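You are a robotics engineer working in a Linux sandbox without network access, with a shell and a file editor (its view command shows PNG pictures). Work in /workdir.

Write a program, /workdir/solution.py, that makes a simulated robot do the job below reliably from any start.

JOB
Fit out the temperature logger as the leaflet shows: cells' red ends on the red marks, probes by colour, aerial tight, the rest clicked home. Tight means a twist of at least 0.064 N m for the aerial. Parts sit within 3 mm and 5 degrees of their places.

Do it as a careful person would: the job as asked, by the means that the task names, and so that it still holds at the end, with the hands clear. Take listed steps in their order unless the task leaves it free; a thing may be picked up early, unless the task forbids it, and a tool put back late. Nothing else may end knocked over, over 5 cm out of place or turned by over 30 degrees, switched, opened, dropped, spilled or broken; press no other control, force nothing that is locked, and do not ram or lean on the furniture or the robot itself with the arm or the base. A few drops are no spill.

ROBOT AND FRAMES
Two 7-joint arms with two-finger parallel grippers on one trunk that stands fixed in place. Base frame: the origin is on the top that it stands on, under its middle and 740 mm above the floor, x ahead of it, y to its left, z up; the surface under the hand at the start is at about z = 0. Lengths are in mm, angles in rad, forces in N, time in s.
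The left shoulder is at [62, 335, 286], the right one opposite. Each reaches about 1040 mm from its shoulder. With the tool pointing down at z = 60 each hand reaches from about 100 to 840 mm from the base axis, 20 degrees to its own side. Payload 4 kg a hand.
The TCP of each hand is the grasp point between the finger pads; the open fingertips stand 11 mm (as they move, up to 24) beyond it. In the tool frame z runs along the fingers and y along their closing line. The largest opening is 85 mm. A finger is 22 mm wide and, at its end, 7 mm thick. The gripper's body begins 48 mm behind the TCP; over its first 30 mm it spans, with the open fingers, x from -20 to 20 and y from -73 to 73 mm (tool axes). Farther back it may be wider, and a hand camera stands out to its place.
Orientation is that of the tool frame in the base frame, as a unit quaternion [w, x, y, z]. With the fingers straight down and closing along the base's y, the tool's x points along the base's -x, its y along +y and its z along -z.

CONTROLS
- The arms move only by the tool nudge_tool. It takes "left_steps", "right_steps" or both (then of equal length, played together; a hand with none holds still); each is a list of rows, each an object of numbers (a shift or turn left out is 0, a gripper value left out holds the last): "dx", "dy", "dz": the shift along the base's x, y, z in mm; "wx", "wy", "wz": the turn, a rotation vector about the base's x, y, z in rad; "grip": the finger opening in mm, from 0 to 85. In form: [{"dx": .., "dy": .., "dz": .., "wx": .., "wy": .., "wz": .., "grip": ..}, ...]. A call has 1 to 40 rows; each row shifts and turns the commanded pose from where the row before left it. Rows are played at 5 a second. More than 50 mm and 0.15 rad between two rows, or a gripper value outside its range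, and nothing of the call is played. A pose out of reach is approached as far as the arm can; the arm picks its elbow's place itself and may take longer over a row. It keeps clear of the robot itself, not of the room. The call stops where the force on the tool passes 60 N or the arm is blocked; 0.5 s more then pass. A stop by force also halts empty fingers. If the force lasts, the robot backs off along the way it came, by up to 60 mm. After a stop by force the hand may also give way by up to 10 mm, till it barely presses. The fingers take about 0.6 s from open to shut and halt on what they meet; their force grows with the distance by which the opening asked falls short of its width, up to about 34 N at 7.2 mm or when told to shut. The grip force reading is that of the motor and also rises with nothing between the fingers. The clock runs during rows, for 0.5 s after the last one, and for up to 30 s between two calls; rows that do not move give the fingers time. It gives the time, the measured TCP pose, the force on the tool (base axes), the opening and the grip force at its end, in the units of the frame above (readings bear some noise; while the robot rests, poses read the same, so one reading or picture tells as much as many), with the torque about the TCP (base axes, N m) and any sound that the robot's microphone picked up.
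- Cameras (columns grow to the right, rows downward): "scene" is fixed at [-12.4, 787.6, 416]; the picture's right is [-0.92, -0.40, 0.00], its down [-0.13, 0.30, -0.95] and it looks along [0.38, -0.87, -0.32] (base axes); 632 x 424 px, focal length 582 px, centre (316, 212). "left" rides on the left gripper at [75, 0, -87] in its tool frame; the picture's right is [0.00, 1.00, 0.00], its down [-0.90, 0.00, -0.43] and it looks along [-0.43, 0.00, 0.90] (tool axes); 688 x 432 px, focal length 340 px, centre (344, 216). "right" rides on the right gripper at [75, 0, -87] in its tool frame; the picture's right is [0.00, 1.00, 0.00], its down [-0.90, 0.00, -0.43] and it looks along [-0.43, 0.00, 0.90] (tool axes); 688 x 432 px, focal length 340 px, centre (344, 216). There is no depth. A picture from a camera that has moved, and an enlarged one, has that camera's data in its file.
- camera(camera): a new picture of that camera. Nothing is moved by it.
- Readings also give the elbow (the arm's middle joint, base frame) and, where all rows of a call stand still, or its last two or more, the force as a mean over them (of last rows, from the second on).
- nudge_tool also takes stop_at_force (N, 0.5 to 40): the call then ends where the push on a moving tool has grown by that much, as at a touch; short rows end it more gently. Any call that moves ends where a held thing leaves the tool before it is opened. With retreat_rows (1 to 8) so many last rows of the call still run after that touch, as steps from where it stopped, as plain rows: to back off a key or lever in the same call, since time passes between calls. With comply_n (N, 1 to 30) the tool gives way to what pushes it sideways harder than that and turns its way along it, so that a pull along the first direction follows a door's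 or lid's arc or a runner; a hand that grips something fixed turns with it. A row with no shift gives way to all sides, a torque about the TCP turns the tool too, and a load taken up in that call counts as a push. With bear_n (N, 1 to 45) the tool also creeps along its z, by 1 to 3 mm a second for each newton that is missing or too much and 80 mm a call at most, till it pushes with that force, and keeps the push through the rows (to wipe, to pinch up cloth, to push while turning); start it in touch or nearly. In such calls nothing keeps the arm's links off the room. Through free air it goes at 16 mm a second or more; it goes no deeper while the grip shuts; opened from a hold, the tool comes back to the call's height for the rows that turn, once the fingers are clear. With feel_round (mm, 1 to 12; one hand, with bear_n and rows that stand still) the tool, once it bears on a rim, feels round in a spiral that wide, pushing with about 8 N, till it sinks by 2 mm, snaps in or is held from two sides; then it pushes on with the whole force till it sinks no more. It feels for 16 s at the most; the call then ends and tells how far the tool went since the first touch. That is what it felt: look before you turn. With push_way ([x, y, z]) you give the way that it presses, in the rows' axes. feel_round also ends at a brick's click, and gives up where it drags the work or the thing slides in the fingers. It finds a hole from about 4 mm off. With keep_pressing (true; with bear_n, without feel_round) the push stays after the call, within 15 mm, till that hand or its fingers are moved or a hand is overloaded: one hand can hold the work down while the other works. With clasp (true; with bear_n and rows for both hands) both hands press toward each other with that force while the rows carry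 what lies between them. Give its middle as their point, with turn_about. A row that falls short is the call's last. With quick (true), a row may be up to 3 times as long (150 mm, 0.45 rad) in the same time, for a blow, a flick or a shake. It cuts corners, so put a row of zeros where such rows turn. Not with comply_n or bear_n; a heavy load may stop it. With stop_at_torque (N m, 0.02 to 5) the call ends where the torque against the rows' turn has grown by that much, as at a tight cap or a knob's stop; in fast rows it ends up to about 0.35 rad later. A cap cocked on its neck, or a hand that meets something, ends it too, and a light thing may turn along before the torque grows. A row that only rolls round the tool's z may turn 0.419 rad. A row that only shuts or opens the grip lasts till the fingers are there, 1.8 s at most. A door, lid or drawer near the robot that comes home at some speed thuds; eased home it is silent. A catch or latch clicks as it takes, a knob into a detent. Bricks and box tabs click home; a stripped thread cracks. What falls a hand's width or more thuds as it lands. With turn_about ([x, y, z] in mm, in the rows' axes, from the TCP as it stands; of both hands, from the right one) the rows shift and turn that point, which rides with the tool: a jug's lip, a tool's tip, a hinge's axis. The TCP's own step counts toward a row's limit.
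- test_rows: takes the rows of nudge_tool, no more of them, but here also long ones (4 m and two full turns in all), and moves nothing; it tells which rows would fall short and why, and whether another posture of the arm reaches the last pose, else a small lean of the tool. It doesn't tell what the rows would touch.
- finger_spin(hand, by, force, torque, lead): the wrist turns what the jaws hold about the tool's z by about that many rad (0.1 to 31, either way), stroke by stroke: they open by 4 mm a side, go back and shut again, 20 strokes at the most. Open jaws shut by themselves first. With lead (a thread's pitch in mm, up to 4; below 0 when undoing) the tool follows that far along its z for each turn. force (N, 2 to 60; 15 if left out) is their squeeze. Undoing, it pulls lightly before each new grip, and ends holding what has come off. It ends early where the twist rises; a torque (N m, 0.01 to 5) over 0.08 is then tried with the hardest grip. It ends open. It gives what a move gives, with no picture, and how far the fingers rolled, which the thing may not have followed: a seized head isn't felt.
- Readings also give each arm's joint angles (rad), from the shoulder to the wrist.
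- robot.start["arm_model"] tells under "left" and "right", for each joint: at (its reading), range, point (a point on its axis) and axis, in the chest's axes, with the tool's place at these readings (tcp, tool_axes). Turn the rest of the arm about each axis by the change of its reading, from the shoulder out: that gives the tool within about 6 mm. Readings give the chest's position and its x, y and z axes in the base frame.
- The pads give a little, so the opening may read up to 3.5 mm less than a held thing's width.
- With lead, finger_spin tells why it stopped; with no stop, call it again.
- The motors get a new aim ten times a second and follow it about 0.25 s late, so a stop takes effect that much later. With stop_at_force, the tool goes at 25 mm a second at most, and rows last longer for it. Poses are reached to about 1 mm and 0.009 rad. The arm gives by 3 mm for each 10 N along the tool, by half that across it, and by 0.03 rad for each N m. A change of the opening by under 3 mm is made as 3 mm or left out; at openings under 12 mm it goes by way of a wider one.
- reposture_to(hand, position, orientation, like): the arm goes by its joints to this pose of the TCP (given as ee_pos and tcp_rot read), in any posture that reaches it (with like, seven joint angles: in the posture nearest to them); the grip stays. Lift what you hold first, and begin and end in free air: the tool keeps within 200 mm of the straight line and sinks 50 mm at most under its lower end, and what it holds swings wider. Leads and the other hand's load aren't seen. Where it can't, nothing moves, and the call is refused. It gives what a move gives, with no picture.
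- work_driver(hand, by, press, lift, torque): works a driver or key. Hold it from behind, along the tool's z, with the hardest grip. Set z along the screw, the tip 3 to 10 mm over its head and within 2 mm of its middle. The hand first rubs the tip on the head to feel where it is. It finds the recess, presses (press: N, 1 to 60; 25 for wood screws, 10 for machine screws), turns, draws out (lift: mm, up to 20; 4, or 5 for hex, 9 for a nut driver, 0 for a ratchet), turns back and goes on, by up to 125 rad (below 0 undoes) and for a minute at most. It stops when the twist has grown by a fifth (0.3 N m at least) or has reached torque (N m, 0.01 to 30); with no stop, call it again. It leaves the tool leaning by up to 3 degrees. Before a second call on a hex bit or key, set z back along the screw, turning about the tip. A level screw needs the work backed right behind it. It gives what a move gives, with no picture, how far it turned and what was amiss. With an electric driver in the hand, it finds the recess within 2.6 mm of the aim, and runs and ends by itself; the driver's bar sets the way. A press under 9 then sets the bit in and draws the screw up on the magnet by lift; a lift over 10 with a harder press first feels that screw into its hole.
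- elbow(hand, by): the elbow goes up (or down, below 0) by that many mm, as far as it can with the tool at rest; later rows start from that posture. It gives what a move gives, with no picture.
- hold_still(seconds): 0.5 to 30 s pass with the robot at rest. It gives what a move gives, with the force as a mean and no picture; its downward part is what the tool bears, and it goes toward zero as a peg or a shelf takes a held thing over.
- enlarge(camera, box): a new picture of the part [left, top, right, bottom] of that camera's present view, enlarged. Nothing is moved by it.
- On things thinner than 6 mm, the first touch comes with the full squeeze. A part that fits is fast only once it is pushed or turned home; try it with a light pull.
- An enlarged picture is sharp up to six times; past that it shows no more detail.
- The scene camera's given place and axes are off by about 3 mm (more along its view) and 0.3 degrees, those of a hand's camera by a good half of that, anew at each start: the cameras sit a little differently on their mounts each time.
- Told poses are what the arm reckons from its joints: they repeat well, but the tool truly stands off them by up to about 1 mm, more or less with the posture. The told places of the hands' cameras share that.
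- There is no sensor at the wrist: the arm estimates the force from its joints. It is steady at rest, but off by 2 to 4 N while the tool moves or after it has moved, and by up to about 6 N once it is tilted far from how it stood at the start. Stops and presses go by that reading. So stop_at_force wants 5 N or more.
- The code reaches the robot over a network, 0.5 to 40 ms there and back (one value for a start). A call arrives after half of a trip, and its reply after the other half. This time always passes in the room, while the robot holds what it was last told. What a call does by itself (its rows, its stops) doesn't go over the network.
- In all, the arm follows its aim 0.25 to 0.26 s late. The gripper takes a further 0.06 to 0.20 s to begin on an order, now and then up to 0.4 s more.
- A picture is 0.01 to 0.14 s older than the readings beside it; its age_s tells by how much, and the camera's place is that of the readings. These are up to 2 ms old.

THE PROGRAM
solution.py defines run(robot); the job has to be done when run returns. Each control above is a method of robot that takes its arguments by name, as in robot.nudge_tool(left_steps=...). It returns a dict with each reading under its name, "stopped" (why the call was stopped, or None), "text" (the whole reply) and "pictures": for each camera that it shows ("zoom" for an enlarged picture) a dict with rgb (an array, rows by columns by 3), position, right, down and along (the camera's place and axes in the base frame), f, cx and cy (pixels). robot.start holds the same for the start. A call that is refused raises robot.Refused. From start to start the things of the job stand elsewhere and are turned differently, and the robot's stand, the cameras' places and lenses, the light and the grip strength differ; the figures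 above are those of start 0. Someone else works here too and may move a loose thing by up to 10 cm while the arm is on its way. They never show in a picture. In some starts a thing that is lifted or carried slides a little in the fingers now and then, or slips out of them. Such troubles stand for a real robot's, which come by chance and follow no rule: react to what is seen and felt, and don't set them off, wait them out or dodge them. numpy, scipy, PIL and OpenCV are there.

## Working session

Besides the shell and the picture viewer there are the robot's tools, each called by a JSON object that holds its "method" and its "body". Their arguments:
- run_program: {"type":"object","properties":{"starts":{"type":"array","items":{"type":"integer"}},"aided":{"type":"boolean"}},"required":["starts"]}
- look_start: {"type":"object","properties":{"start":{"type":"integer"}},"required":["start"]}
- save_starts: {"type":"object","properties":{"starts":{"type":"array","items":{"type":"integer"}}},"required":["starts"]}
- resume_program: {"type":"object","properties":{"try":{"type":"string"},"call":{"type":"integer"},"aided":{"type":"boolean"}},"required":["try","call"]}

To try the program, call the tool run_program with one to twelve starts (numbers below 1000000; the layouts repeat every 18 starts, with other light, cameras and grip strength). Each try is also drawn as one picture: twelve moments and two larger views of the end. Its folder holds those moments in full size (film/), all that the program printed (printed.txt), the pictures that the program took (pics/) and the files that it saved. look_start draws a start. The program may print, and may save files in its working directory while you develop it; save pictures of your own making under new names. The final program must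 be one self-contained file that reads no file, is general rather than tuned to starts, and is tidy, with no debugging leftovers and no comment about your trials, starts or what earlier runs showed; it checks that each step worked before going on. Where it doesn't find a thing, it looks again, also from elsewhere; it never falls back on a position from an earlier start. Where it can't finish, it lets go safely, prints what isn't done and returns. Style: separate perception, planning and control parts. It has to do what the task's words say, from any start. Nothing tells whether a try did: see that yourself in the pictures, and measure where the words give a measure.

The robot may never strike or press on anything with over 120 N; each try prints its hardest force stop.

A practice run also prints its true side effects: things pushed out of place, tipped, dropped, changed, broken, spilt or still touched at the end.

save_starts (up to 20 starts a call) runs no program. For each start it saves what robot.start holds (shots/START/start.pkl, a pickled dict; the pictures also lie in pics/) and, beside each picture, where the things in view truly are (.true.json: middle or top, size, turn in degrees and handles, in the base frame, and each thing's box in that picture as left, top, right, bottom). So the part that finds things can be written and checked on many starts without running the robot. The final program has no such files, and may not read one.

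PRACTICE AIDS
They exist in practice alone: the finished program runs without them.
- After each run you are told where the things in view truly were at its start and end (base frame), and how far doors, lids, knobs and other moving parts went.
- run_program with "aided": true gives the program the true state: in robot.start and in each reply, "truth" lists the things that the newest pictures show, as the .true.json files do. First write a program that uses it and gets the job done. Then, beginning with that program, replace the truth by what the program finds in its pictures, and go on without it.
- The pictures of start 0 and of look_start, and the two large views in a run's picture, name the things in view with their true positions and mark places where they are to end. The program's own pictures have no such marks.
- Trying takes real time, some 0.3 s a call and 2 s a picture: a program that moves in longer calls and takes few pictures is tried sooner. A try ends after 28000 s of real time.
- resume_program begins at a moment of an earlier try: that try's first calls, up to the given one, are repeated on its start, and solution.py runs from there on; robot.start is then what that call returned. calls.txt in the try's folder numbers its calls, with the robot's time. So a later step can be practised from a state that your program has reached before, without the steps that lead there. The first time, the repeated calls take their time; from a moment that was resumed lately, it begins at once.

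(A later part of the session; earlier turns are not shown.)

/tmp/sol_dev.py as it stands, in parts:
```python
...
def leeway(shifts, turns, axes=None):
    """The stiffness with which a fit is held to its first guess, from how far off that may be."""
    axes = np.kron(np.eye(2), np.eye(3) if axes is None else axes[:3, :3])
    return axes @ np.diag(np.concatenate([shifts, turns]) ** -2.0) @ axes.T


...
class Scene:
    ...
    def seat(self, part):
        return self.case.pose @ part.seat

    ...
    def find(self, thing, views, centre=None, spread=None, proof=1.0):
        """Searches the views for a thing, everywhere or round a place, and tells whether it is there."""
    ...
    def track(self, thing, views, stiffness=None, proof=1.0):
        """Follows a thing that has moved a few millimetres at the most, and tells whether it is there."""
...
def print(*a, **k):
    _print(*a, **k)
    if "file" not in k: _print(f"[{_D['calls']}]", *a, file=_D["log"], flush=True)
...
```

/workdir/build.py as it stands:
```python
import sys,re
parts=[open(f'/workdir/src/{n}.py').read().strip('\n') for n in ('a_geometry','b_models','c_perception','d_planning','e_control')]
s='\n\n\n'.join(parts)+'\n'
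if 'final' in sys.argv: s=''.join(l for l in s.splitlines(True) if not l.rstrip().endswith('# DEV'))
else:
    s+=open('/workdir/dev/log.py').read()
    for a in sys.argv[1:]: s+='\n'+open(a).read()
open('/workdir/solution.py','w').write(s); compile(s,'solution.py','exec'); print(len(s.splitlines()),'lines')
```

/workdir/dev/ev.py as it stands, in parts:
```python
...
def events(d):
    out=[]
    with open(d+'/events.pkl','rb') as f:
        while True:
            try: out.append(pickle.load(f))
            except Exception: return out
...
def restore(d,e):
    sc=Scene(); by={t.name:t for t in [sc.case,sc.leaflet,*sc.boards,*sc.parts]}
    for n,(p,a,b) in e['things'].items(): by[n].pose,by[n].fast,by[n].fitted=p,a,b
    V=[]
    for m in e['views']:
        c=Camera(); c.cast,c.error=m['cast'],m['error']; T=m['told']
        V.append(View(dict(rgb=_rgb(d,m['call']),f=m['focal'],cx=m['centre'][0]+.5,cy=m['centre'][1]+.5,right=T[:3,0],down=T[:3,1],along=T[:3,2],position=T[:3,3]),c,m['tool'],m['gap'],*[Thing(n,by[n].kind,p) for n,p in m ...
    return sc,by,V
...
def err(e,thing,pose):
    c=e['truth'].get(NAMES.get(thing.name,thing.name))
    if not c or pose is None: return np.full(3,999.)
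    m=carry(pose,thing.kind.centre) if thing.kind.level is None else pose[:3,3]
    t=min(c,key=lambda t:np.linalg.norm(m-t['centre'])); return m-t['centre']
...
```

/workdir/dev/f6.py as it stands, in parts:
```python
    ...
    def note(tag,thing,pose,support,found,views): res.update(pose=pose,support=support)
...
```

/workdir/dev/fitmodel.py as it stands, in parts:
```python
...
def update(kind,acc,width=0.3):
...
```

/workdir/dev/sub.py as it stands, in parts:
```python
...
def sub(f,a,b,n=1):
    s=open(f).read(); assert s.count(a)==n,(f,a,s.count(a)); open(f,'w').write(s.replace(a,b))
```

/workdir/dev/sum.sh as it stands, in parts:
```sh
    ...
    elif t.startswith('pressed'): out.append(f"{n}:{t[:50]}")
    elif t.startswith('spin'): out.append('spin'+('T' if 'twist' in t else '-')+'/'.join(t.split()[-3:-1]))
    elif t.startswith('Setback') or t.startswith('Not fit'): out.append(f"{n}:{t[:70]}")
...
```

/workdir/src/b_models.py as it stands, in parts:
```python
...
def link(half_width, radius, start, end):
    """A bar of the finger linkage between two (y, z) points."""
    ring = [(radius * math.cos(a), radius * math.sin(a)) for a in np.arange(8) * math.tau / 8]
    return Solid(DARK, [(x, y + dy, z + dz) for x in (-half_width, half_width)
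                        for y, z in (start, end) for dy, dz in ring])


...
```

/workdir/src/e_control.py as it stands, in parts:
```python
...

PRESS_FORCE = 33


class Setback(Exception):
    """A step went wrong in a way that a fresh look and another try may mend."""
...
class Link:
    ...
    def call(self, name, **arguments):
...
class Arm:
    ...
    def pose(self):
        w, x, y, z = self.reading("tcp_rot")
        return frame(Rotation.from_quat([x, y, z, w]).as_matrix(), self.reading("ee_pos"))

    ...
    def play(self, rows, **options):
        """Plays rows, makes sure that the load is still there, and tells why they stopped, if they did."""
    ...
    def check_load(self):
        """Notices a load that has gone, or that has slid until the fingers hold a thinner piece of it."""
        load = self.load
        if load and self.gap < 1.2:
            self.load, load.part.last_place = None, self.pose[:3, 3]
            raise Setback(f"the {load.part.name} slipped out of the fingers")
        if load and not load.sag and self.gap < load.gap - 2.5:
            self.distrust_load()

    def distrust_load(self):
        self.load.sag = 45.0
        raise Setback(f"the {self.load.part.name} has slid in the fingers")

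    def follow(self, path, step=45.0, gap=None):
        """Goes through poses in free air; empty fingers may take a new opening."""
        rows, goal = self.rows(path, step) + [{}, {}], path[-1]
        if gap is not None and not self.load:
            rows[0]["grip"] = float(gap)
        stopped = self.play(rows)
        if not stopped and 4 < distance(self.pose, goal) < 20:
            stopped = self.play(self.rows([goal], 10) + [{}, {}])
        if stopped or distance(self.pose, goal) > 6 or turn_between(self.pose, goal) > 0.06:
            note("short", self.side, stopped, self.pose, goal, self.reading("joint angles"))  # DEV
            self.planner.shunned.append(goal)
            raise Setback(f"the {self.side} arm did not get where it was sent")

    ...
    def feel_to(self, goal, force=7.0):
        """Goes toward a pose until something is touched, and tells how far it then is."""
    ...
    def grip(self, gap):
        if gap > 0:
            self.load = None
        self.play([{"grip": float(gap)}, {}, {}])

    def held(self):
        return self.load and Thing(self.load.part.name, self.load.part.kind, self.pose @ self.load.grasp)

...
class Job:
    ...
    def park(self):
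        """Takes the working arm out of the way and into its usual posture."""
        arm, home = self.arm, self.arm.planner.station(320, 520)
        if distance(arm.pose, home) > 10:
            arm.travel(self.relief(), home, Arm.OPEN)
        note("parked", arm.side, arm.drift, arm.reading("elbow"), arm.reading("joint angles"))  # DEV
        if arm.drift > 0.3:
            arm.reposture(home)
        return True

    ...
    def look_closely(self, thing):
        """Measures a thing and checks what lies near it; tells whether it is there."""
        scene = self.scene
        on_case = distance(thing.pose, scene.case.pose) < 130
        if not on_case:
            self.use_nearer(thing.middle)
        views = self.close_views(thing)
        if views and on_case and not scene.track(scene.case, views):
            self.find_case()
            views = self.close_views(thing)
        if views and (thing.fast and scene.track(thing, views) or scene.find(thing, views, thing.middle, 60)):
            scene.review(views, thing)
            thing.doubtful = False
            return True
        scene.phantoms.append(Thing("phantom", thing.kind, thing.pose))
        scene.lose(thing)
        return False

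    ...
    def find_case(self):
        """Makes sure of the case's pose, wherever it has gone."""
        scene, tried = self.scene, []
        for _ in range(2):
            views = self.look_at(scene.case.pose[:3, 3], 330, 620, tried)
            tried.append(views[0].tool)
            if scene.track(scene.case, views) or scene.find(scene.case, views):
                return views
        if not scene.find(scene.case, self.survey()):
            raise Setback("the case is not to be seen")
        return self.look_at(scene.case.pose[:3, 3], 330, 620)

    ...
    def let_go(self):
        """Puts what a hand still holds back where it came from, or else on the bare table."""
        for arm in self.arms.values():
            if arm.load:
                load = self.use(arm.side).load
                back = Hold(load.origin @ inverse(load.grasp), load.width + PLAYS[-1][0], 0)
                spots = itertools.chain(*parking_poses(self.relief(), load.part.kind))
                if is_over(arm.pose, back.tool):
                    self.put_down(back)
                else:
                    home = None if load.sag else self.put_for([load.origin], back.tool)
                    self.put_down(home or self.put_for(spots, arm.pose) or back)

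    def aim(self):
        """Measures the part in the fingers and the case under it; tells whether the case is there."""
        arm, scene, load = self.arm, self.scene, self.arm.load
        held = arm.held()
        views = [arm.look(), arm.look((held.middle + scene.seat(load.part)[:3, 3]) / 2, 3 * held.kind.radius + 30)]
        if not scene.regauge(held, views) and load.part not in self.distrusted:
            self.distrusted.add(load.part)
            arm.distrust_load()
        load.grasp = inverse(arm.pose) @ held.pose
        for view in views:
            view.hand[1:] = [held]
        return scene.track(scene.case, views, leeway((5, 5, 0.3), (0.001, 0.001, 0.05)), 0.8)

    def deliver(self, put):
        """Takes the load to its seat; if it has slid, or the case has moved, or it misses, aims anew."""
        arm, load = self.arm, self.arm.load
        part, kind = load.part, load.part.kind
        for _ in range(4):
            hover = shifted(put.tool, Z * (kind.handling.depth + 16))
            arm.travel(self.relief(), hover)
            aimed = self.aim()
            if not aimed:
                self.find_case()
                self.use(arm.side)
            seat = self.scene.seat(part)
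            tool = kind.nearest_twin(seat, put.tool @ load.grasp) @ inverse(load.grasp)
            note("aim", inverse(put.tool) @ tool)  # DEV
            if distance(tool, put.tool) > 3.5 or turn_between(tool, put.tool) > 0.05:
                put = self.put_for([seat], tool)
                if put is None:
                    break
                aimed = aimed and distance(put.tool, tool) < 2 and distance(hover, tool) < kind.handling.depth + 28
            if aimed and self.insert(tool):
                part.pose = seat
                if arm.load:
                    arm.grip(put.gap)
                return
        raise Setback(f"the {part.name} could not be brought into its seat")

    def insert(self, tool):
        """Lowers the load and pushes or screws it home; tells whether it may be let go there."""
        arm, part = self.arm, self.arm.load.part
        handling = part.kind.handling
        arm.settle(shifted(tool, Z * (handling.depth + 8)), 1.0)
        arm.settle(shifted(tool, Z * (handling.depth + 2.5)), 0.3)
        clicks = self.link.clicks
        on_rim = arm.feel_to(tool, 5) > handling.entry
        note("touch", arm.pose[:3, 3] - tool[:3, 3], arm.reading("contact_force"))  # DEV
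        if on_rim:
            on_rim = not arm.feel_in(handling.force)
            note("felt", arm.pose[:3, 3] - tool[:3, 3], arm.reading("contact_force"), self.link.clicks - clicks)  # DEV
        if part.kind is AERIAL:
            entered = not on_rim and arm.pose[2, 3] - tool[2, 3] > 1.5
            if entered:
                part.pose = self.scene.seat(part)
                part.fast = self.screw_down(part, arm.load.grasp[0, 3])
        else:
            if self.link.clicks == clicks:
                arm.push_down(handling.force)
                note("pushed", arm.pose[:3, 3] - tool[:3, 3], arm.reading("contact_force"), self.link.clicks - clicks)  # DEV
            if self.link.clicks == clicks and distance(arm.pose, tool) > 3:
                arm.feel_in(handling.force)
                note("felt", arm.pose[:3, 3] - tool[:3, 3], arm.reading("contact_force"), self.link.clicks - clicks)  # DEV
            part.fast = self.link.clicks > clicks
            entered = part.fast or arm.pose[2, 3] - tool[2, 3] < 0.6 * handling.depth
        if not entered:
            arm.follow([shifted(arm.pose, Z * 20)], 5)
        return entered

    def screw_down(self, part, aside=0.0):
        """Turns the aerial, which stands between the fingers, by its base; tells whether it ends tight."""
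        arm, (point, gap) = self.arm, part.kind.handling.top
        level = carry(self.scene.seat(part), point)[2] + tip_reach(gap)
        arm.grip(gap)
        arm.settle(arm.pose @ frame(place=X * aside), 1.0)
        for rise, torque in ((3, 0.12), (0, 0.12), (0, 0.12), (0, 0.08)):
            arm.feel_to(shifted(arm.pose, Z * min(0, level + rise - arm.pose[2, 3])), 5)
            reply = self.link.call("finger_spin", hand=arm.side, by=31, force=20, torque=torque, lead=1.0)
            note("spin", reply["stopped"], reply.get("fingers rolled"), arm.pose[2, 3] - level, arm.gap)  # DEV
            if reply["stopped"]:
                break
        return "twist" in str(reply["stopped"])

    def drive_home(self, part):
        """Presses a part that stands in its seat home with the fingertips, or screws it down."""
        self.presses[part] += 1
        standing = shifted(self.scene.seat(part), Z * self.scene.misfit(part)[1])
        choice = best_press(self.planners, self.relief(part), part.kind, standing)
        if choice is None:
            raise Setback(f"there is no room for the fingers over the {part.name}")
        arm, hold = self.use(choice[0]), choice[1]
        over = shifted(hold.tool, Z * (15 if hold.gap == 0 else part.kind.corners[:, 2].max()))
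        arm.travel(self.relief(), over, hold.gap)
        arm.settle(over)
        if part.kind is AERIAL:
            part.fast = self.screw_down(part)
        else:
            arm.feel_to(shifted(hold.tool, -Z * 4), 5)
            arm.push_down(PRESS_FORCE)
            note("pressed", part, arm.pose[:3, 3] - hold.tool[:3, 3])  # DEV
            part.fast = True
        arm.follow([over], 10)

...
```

```bash
cd /workdir && cat dev/sub.py; cp -r src src_bak7; python - <<'E'
exec(open('dev/sub.py').read())
sub(C,'''        """Notices a load that has gone, or that has slid until the fingers hold a thinner piece of it."""
        load = self.load
        if load and self.gap < 1.2:
            self.load, load.part.last_place = None, self.pose[:3, 3]
            raise Setback(f"the {load.part.name} slipped out of the fingers")
        if load and not load.sag and self.gap < load.gap - 2.5:
            self.distrust_load()
''','''        load = self.load
        if load and self.gap < 1.2:
            self.load, load.part.last_place = None, self.pose[:3, 3]
            raise Setback(f"the {load.part.name} slipped out of the fingers")
''')
sub(C,'''        """Goes through poses in free air; empty fingers may take a new opening."""''',
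'''        """Goes through poses in free air; empty fingers may take a new opening.

        Fingers that have closed further on their load hold a thinner piece of it: it has slid.
        """''')
sub(C,'''        stopped = self.play(rows)
        if not stopped and 4 <''','''        stopped = self.play(rows)
        if self.load and not self.load.sag and self.gap < self.load.gap - 0.8:
            self.distrust_load()
        if not stopped and 4 <''')
sub(C,'''    def held(self):
''','''    def spin(self, angle, torque):
        """Turns what stands between the fingers; tells whether the twist rose to the torque. Ends open."""
        self.load = None
        reply = self.link.call("finger_spin", hand=self.side, by=angle, force=30, torque=torque, lead=THREAD_PITCH)
        note("spin", reply["stopped"], reply.get("fingers rolled"), torque, self.gap)  # DEV
        return "twist" in str(reply["stopped"])

    def screw_down(self):
        """Runs a threaded part down and tightens it; tells whether it ends tight."""
        return (any(self.spin(31, SNUG) for _ in range(3))
                and any(self.spin(0.8, torque) for torque in TIGHTENINGS))

    def held(self):
''')
sub(C,'''PRESS_FORCE = 33
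''','''PRESS_FORCE = 33
THREAD_PITCH = 1.0
SNUG, TIGHTENINGS = 0.07, (0.1, 0.1, 0.08)
''')
sub(C,'''                if arm.load:
                    arm.grip(put.gap)
''','''                arm.grip(put.gap)
''')
sub(C,'''            if entered:
                part.pose = self.scene.seat(part)
                part.fast = self.screw_down(part, arm.load.grasp[0, 3])
''','''            part.fast = entered and arm.screw_down()
''')
s=open(C).read()
a=s.index('    def screw_down(self, part, aside=0.0):'); b=s.index('    def drive_home(self, part):')
open(C,'w').write(s[:a]+s[b:])
sub(C,'''            part.fast = self.screw_down(part)
''','''            arm.feel_to(hold.tool, 5)
            part.fast = arm.screw_down()
''')
sub(C,'''            if scene.track(scene.case, views) or scene.find(scene.case, views):
                return views''','''            if scene.find(scene.case, views):
                return views''')
sub(C,"if arm.drift > 0.3:","if arm.drift > 0.8:")
E
grep -n "^CASE" -A12 src/b_models.py; cat dev/f6.py; sed -n '/def close_views/,/def look_closely/p' src/e_control.py
```

```text
M,P,L,C,G='src/b_models.py','src/c_perception.py','src/d_planning.py','src/e_control.py','src/a_geometry.py'
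def sub(f,a,b,n=1):
    s=open(f).read(); assert s.count(a)==n,(f,a,s.count(a)); open(f,'w').write(s.replace(a,b))
272:CASE_HEIGHT = 37.0
273-SOCKETS = {PURPLE: (30, 40), GREEN: (-8, 40), YELLOW: (-46, 40), RED: (-84, 40)}
274-DISPLAY_SLOT, STICK_SLOT, STUD, BAY_Y, BAY_XS = (-55, -5), (30, -5), (84, 40), -51, (28.5, -28.5)
275-
276-
277-def case_solids():
278-    solids = [slab(WHITE, (210.4, 150.4, 2.5), (0, -2, -1.25), 3),
279-              slab(PLAIN, (210, 150, CASE_HEIGHT - 2.5), (0, -2, -1.25 - CASE_HEIGHT / 2), 3),
280-              patch(DARK, 34.5, 16.5, *DISPLAY_SLOT, 0), patch(DARK, 22.3, 14.9, *STICK_SLOT, 0),
281-              turned(PLAIN, [(6.2, 0), (6.2, 3.3)], *STUD, 6), turned(PLAIN, [(3, 3), (3, 10.5)], *STUD)]
282-    solids += [spot(colour, 24.6, x, y, 0) for colour, (x, y) in SOCKETS.items()]
283-    solids += [block(DARK, (5.2, 24.7, 19), (x, BAY_Y, 9.5)) for x in (-57.1, 0, 57.1)]
284-    for x in BAY_XS:
--
298:CASE = Kind(case_solids(), [[PURPLE], [GREEN], [YELLOW]], 0.27, level=CASE_HEIGHT)
299-CELL = Kind([turned(DARK, [(12.4, -25), (13, -24.4), (13, 12.2)]),
300-             turned(RED, [(13, 12.2), (13, 23.8)]), turned(PLAIN, [(3.5, 23.8), (3.5, 25)])],
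301-            [[RED]], 0.33, (X, -Z), 24, Handling(((Y, 26), (Z, 50)), (X,), 20, 12, 16, 0.45, ((-13, 0, 0), 0)))
302-COVER = Kind([block(TEAL, (128, 42, 32), (0, 0, 16), 0.8, 0.2), patch(PLAIN, 122, 36, 0, 0, -0.01)],
303-             [[TEAL]], 0.33, (-Z, Y, Z, X), 2, Handling(((Y, 42), (Z, 32)), (-Z, X, Y, Z), 26, 22, 22, 0.3, ((0, 0, 32), 0)))
304-DISPLAY = Kind([block(DARK, (54, 34, 16), (0, 0, 8), 1.1), block(PLAIN, (24, 6, 8), (0, 0, -4)),
305-                patch(SCREEN, 46.5, 18.5, 0, 4.7, 16)]
306-               + [spot(ORANGE, 6, x, -10.8, 16) for x in (-13.6, 0, 13.6)],
307-               [[DARK, SCREEN, ORANGE], [SCREEN]], 0.4,
308-               (-Z, (0, 0.55, -1), (0, -0.55, -1), Y, -Y, X, -X, Z), 1,
309-               Handling(((X, 54), (Y, 34)), ((0, 0.55, -1), (0, -0.55, -1), Y, -Y, Z), 9, 8, 23, 0.7, ((0, 5, 16), 0)))
310-STICK = Kind([block(ORANGE, (19, 12, 34), (0, 0, 17), 0.9), block(PLAIN, (12, 4.5, 11), (0, 0, -5.5))],
exec(open('/workdir/dev/ev.py').read())
d='/workdir/runs/'+sys.argv[1]; EV=events(d)
for n in map(int,sys.argv[2:]):
    e=[e for e in EV if e['n']==n][0]
    sc,by,V=restore(d,e); th=by[e['name']]; res={}
    def note(tag,thing,pose,support,found,views): res.update(pose=pose,support=support)
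    sc.find(th,V,*e['k']['a'],**e['k']['kw']); print(n,e['name'],err(e,th,res['pose']).round(1),res['support'],res['pose'] is not None and round(math.degrees(angle_between(Z,res['pose'][:3,2]))))
    def close_views(self, thing):
        """Views of a thing from a new side. A doubtful thing that can't be looked at gives none."""
        radius = thing.kind.radius
        try:
            views = self.look_at(thing.middle, 160 + 1.4 * radius, 3.2 * radius + 90, self.lookouts[thing][-2:])
        except Setback:
            if thing.doubtful:
                return []
            raise
        self.lookouts[thing].append(views[0].tool)
        return views

    def look_closely(self, thing):
```

```bash
cd /workdir && grep -h "find case\|calibrate case" runs/0[12]*/log.txt | awk '{for(i=1;i<=NF;i++) if($i ~ /^tilt/) print $3, $(i+1), $(i+2)}' | sort | uniq -c | awk '$3<0.5' | head -60; cat > dev/f9.py <<'E'
exec(open('/workdir/dev/ev.py').read())
import glob,time
for d in sorted(glob.glob('/workdir/runs/'+sys.argv[1]+'_start*')):
    EV=events(d); tr=[e for e in EV if e['name']=='case' and e['what']=='track' and len(e['views'])==3]
    for e in [tr[-1]]+[x for x in tr if '114' in d and x['n']==67]:
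        sc,by,V=restore(d,e); th=by['case']; res={}
        def note(tag,thing,pose,support,found,views): res.update(pose=pose,support=support)
        t=time.time(); sc.find(th,V); print(d[-12:],e['n'],err(e,th,res['pose']).round(1),round(res['support'],2),round(time.time()-t,1),flush=True)
E
python build.py; python dev/f9.py 029
```

```text
      1 find 0.05 False
      2 find 0.06 False
      1 find 0.37 True
      1 find 0.41 True
      1 find 0.42 True
      2 find 0.43 True
      1 find 0.44 True
      4 find 0.45 True
      3 find 0.46 True
      4 find 0.47 True
      5 find 0.48 True
      5 find 0.49 True
2359 lines
029_start113 100 [-2.5 -1.   9.6] 0.52 2.3
029_start114 115 [1.  0.4 7.7] 0.59 2.2
029_start114 67 [1.7 0.9 8. ] 0.6 1.8
029_start115 101 [-1.8  0.5  7.4] 0.53 2.1
029_start116 97 [ 1.6 -0.1  7.7] 0.59 2.3
029_start117 118 [-0.9 -2.3  8.3] 0.51 2.2
029_start118 100 [ 2.9  1.  10.6] 0.58 2.3
```

```bash
cd /workdir && python - <<'E'
exec(open('dev/sub.py').read())
sub(C,"if views and on_case and not scene.track(scene.case, views):","if views and on_case and not scene.track(scene.case, views, proof=1.2):")
sub(C,"leeway((5, 5, 0.3), (0.001, 0.001, 0.05)), 0.8)","leeway((5, 5, 0.3), (0.001, 0.001, 0.05)))")
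E
sed -i "s/elif t.startswith('spin'): out.append('spin'+('T' if 'twist' in t else '-')+'\/'.join(t.split()\[-3:-1\]))/elif t.startswith('spin'): out.append(('T' if 'twist' in t else '-')+'@'.join(t.split()[-3:-1]))/" dev/sum.sh; python build.py
```

```text
2359 lines
```

{"method": "run_program", "body": {"starts": [119,120,121,122,123,124], "aided": true}}

```text
start 119: the program ran to its end; ended at 1098 s after 711 calls; force stops 0; side effects: none; picture: runs/031_start119/film.png
truly, at the start (base frame, mm): logger case middle [322.0, 122.0, 29.0], turned 141.0 degrees; lithium cell middle [336.0, 421.0, 23.0], turned 15.0 degrees; lithium cell middle [335.0, 312.0, 23.0], turned 179.0 degrees; battery cover middle [446.0, 367.0, 26.0], turned 166.0 degrees; display module middle [351.0, -102.0, 22.0], turned -70.0 degrees; memory stick middle [389.0, -55.0, 9.0], turned 13.0 degrees; aerial middle [351.0, -214.0, 53.0], turned -89.0 degrees; red probe middle [404.0, -144.0, 55.0], turned -89.0 degrees; yellow probe middle [406.0, -220.0, 55.0], turned -89.0 degrees; green probe middle [403.0, -106.0, 55.0], turned -89.0 degrees; purple probe middle [405.0, -182.0, 55.0], turned -89.0 degrees; logger leaflet middle [607.0, 67.0, 133.0], turned -94.0 degrees; probe board middle [347.0, -164.0, 13.0], turned -89.0 degrees; battery board middle [370.0, 346.0, 7.0], turned -91.0 degrees
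truly, at the end (base frame, mm): logger case middle [322.0, 122.0, 29.0], turned 141.0 degrees; battery cover middle [353.0, 160.0, 52.0], turned 141.0 degrees; display module middle [367.0, 89.0, 40.0], turned 141.0 degrees; memory stick middle [301.0, 143.0, 48.0], turned 141.0 degrees; aerial middle [231.0, 142.0, 82.0], turned -107.0 degrees; red probe middle [361.0, 36.0, 65.0], turned -94.0 degrees; yellow probe middle [332.0, 60.0, 65.0], turned -93.0 degrees; green probe middle [302.0, 84.0, 65.0], turned -79.0 degrees; purple probe middle [273.0, 108.0, 65.0], turned -82.0 degrees; battery board middle [370.0, 346.0, 7.0], turned -91.0 degrees
All parts are fitted.

start 120: the program ran to its end; ended at 1093 s after 680 calls; force stops 0; side effects: none; picture: runs/031_start120/film.png
truly, at the start (base frame, mm): logger case middle [304.0, 76.0, 29.0], turned -72.0 degrees; battery cover middle [370.0, 395.0, 26.0], turned -72.0 degrees; display module middle [318.0, -100.0, 22.0], turned 77.0 degrees; memory stick middle [268.0, -274.0, 6.0], turned 114.0 degrees; aerial middle [312.0, -205.0, 53.0], turned -90.0 degrees; red probe middle [366.0, -136.0, 55.0], turned -90.0 degrees; yellow probe middle [366.0, -212.0, 55.0], turned -90.0 degrees; green probe middle [366.0, -98.0, 55.0], turned -90.0 degrees; purple probe middle [366.0, -174.0, 55.0], turned -90.0 degrees; logger leaflet middle [538.0, 114.0, 133.0], turned -89.0 degrees; probe board middle [308.0, -155.0, 13.0], turned -90.0 degrees; battery board middle [318.0, 349.0, 7.0], turned -89.0 degrees
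truly, at the end (base frame, mm): logger case middle [303.0, 76.0, 29.0], turned -72.0 degrees; battery cover middle [257.0, 61.0, 52.0], turned -72.0 degrees; display module middle [284.0, 127.0, 40.0], turned -72.0 degrees; memory stick middle [310.0, 46.0, 48.0], turned 108.0 degrees; aerial middle [369.0, 9.0, 82.0], turned -98.0 degrees; red probe middle [318.0, 169.0, 65.0], turned -93.0 degrees; yellow probe middle [329.0, 133.0, 65.0], turned -129.0 degrees; green probe middle [341.0, 96.0, 65.0], turned -82.0 degrees; purple probe middle [353.0, 60.0, 65.0], turned -82.0 degrees; battery board middle [318.0, 348.0, 7.0], turned -88.0 degrees
Setback: the memory stick is no longer where it was.
All parts are fitted.

start 121: the program ran to its end; ended at 978 s after 591 calls; force stops 0; side effects: none; picture: runs/031_start121/film.png
truly, at the start (base frame, mm): logger case middle [191.0, -31.0, 29.0], turned 17.0 degrees; lithium cell middle [231.0, 441.0, 13.0], turned -166.0 degrees; lithium cell middle [251.0, 168.0, 23.0], turned -174.0 degrees; battery cover middle [322.0, 233.0, 26.0], turned -95.0 degrees; display module middle [274.0, -197.0, 22.0], turned -99.0 degrees; memory stick middle [151.0, -220.0, 6.0], turned -4.0 degrees; aerial middle [285.0, -296.0, 53.0], turned -84.0 degrees; red probe middle [331.0, -222.0, 55.0], turned -84.0 degrees; yellow probe middle [339.0, -298.0, 55.0], turned -84.0 degrees; green probe middle [327.0, -184.0, 55.0], turned -84.0 degrees; purple probe middle [335.0, -260.0, 55.0], turned -84.0 degrees; logger leaflet middle [522.0, 86.0, 133.0], turned -87.0 degrees; probe board middle [275.0, -247.0, 13.0], turned -84.0 degrees
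truly, at the end (base frame, mm): logger case middle [191.0, -31.0, 29.0], turned 18.0 degrees; battery cover middle [206.0, -78.0, 52.0], turned -162.0 degrees; display module middle [139.0, -50.0, 40.0], turned 18.0 degrees; memory stick middle [221.0, -25.0, 48.0], turned -165.0 degrees; aerial middle [258.0, 34.0, 82.0], turned -62.0 degrees; red probe middle [98.0, -16.0, 65.0], turned -48.0 degrees; yellow probe middle [134.0, -5.0, 65.0], turned -81.0 degrees; green probe middle [171.0, 7.0, 65.0], turned -133.0 degrees; purple probe middle [207.0, 18.0, 65.0], turned -48.0 degrees
All parts are fitted.

start 122: the program ran to its end; ended at 970 s after 612 calls; force stops 0; side effects: none; picture: runs/031_start122/film.png
truly, at the start (base frame, mm): logger case middle [289.0, -28.0, 29.0], turned -137.0 degrees; lithium cell middle [277.0, 285.0, 23.0], turned -2.0 degrees; lithium cell middle [255.0, 124.0, 13.0], turned 149.0 degrees; battery cover middle [401.0, 225.0, 22.0], turned -95.0 degrees; display module middle [222.0, -238.0, 22.0], turned 128.0 degrees; memory stick middle [407.0, -321.0, 10.0], turned -87.0 degrees; aerial middle [309.0, -312.0, 53.0], turned -85.0 degrees; red probe middle [357.0, -239.0, 55.0], turned -85.0 degrees; yellow probe middle [363.0, -314.0, 55.0], turned -85.0 degrees; green probe middle [354.0, -201.0, 55.0], turned -85.0 degrees; purple probe middle [360.0, -276.0, 55.0], turned -85.0 degrees; logger leaflet middle [565.0, 0.0, 133.0], turned -95.0 degrees; probe board middle [301.0, -262.0, 13.0], turned -85.0 degrees
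truly, at the end (base frame, mm): logger case middle [289.0, -28.0, 29.0], turned -137.0 degrees; battery cover middle [255.0, 8.0, 52.0], turned -136.0 degrees; display module middle [326.0, 12.0, 40.0], turned -137.0 degrees; memory stick middle [265.0, -46.0, 48.0], turned -138.0 degrees; aerial middle [257.0, -116.0, 82.0], turned -74.0 degrees; red probe middle [379.0, -1.0, 65.0], turned -70.0 degrees; yellow probe middle [351.0, -27.0, 65.0], turned -79.0 degrees; green probe middle [324.0, -53.0, 65.0], turned -106.0 degrees; purple probe middle [296.0, -79.0, 65.0], turned -94.0 degrees
All parts are fitted.

start 123: the program ran to its end; ended at 2597 s after 1490 calls; force stops 0; side effects: none; picture: runs/031_start123/film.png
truly, at the start (base frame, mm): logger case middle [249.0, 23.0, 29.0], turned 149.0 degrees; lithium cell middle [279.0, 340.0, 23.0], turned 0.0 degrees; lithium cell middle [249.0, 241.0, 23.0], turned 160.0 degrees; battery cover middle [335.0, 244.0, 28.0], turned -113.0 degrees; display module middle [299.0, -204.0, 22.0], turned -125.0 degrees; memory stick middle [283.0, -295.0, 16.0], turned -78.0 degrees; aerial middle [325.0, -262.0, 53.0], turned -78.0 degrees; red probe middle [364.0, -184.0, 55.0], turned -78.0 degrees; yellow probe middle [380.0, -258.0, 55.0], turned -78.0 degrees; green probe middle [357.0, -147.0, 55.0], turned -78.0 degrees; purple probe middle [372.0, -221.0, 55.0], turned -78.0 degrees; logger leaflet middle [537.0, 151.0, 133.0], turned -86.0 degrees; probe board middle [311.0, -214.0, 13.0], turned -78.0 degrees
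truly, at the end (base frame, mm): logger case middle [249.0, 22.0, 29.0], turned 150.0 degrees; lithium cell middle [249.0, 79.0, 49.0], turned 148.0 degrees; battery cover middle [374.0, 305.0, 16.0], turned 56.0 degrees; display module middle [299.0, -204.0, 22.0], turned -125.0 degrees; memory stick middle [283.0, -295.0, 16.0], turned -78.0 degrees; aerial middle [325.0, -262.0, 53.0], turned -78.0 degrees; red probe middle [364.0, -184.0, 55.0], turned -78.0 degrees; yellow probe middle [380.0, -258.0, 55.0], turned -78.0 degrees; green probe middle [357.0, -147.0, 55.0], turned -78.0 degrees; purple probe middle [372.0, -221.0, 55.0], turned -78.0 degrees
Setback: the first cell could not be brought into its seat.
Setback: the first cell slipped out of the fingers.
Setback: the first cell could not be brought into its seat.
Setback: the first cell could not be brought into its seat.
Setback: the first cell could not be brought into its seat.
Setback: the first cell could not be brought into its seat.
Setback: the second cell is not to be seen.
Setback: the second cell is not to be seen.
Setback: the second cell is not to be seen.
Setback: the second cell is not to be seen.
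Setback: the second cell is not to be seen.
Setback: the second cell is not to be seen.
Setback: the second cell is not to be seen.
Setback: the second cell is not to be seen.
Setback: the second cell is not to be seen.
Setback: the second cell is not to be seen.
Setback: the second cell is not to be seen.
Setback: the second cell is not to be seen.
Not fitted: second cell, cover, display, memory stick, aerial, purple probe, green probe, yellow probe, red probe.

start 124: the program ran to its end; ended at 1159 s after 732 calls; force stops 0; side effects: none; picture: runs/031_start124/film.png
truly, at the start (base frame, mm): logger case middle [284.0, 68.0, 29.0], turned -78.0 degrees; lithium cell middle [298.0, 401.0, 23.0], turned -7.0 degrees; lithium cell middle [339.0, 291.0, 23.0], turned 83.0 degrees; battery cover middle [365.0, 409.0, 28.0], turned -92.0 degrees; display module middle [333.0, -109.0, 22.0], turned 94.0 degrees; memory stick middle [275.0, -209.0, 35.0], turned -95.0 degrees; aerial middle [327.0, -214.0, 53.0], turned -95.0 degrees; red probe middle [387.0, -150.0, 55.0], turned -95.0 degrees; yellow probe middle [380.0, -226.0, 55.0], turned -95.0 degrees; green probe middle [390.0, -112.0, 55.0], turned -95.0 degrees; purple probe middle [383.0, -188.0, 55.0], turned -95.0 degrees; logger leaflet middle [552.0, 42.0, 133.0], turned -85.0 degrees; probe board middle [327.0, -164.0, 13.0], turned -95.0 degrees; battery board middle [328.0, 362.0, 7.0], turned -97.0 degrees
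truly, at the end (base frame, mm): logger case middle [284.0, 68.0, 29.0], turned -78.0 degrees; battery cover middle [236.0, 57.0, 52.0], turned -78.0 degrees; display module middle [269.0, 121.0, 40.0], turned -78.0 degrees; memory stick middle [287.0, 38.0, 48.0], turned 102.0 degrees; aerial middle [342.0, -6.0, 82.0], turned -95.0 degrees; red probe middle [307.0, 159.0, 65.0], turned -104.0 degrees; yellow probe middle [316.0, 122.0, 65.0], turned -94.0 degrees; green probe middle [323.0, 84.0, 65.0], turned -89.0 degrees; purple probe middle [331.0, 47.0, 65.0], turned -95.0 degrees; battery board middle [328.0, 362.0, 7.0], turned -97.0 degrees
Setback: the first cell slipped out of the fingers.
Setback: the first cell slipped out of the fingers.
Setback: the memory stick slipped out of the fingers.
Setback: the memory stick slipped out of the fingers.
All parts are fitted.
```

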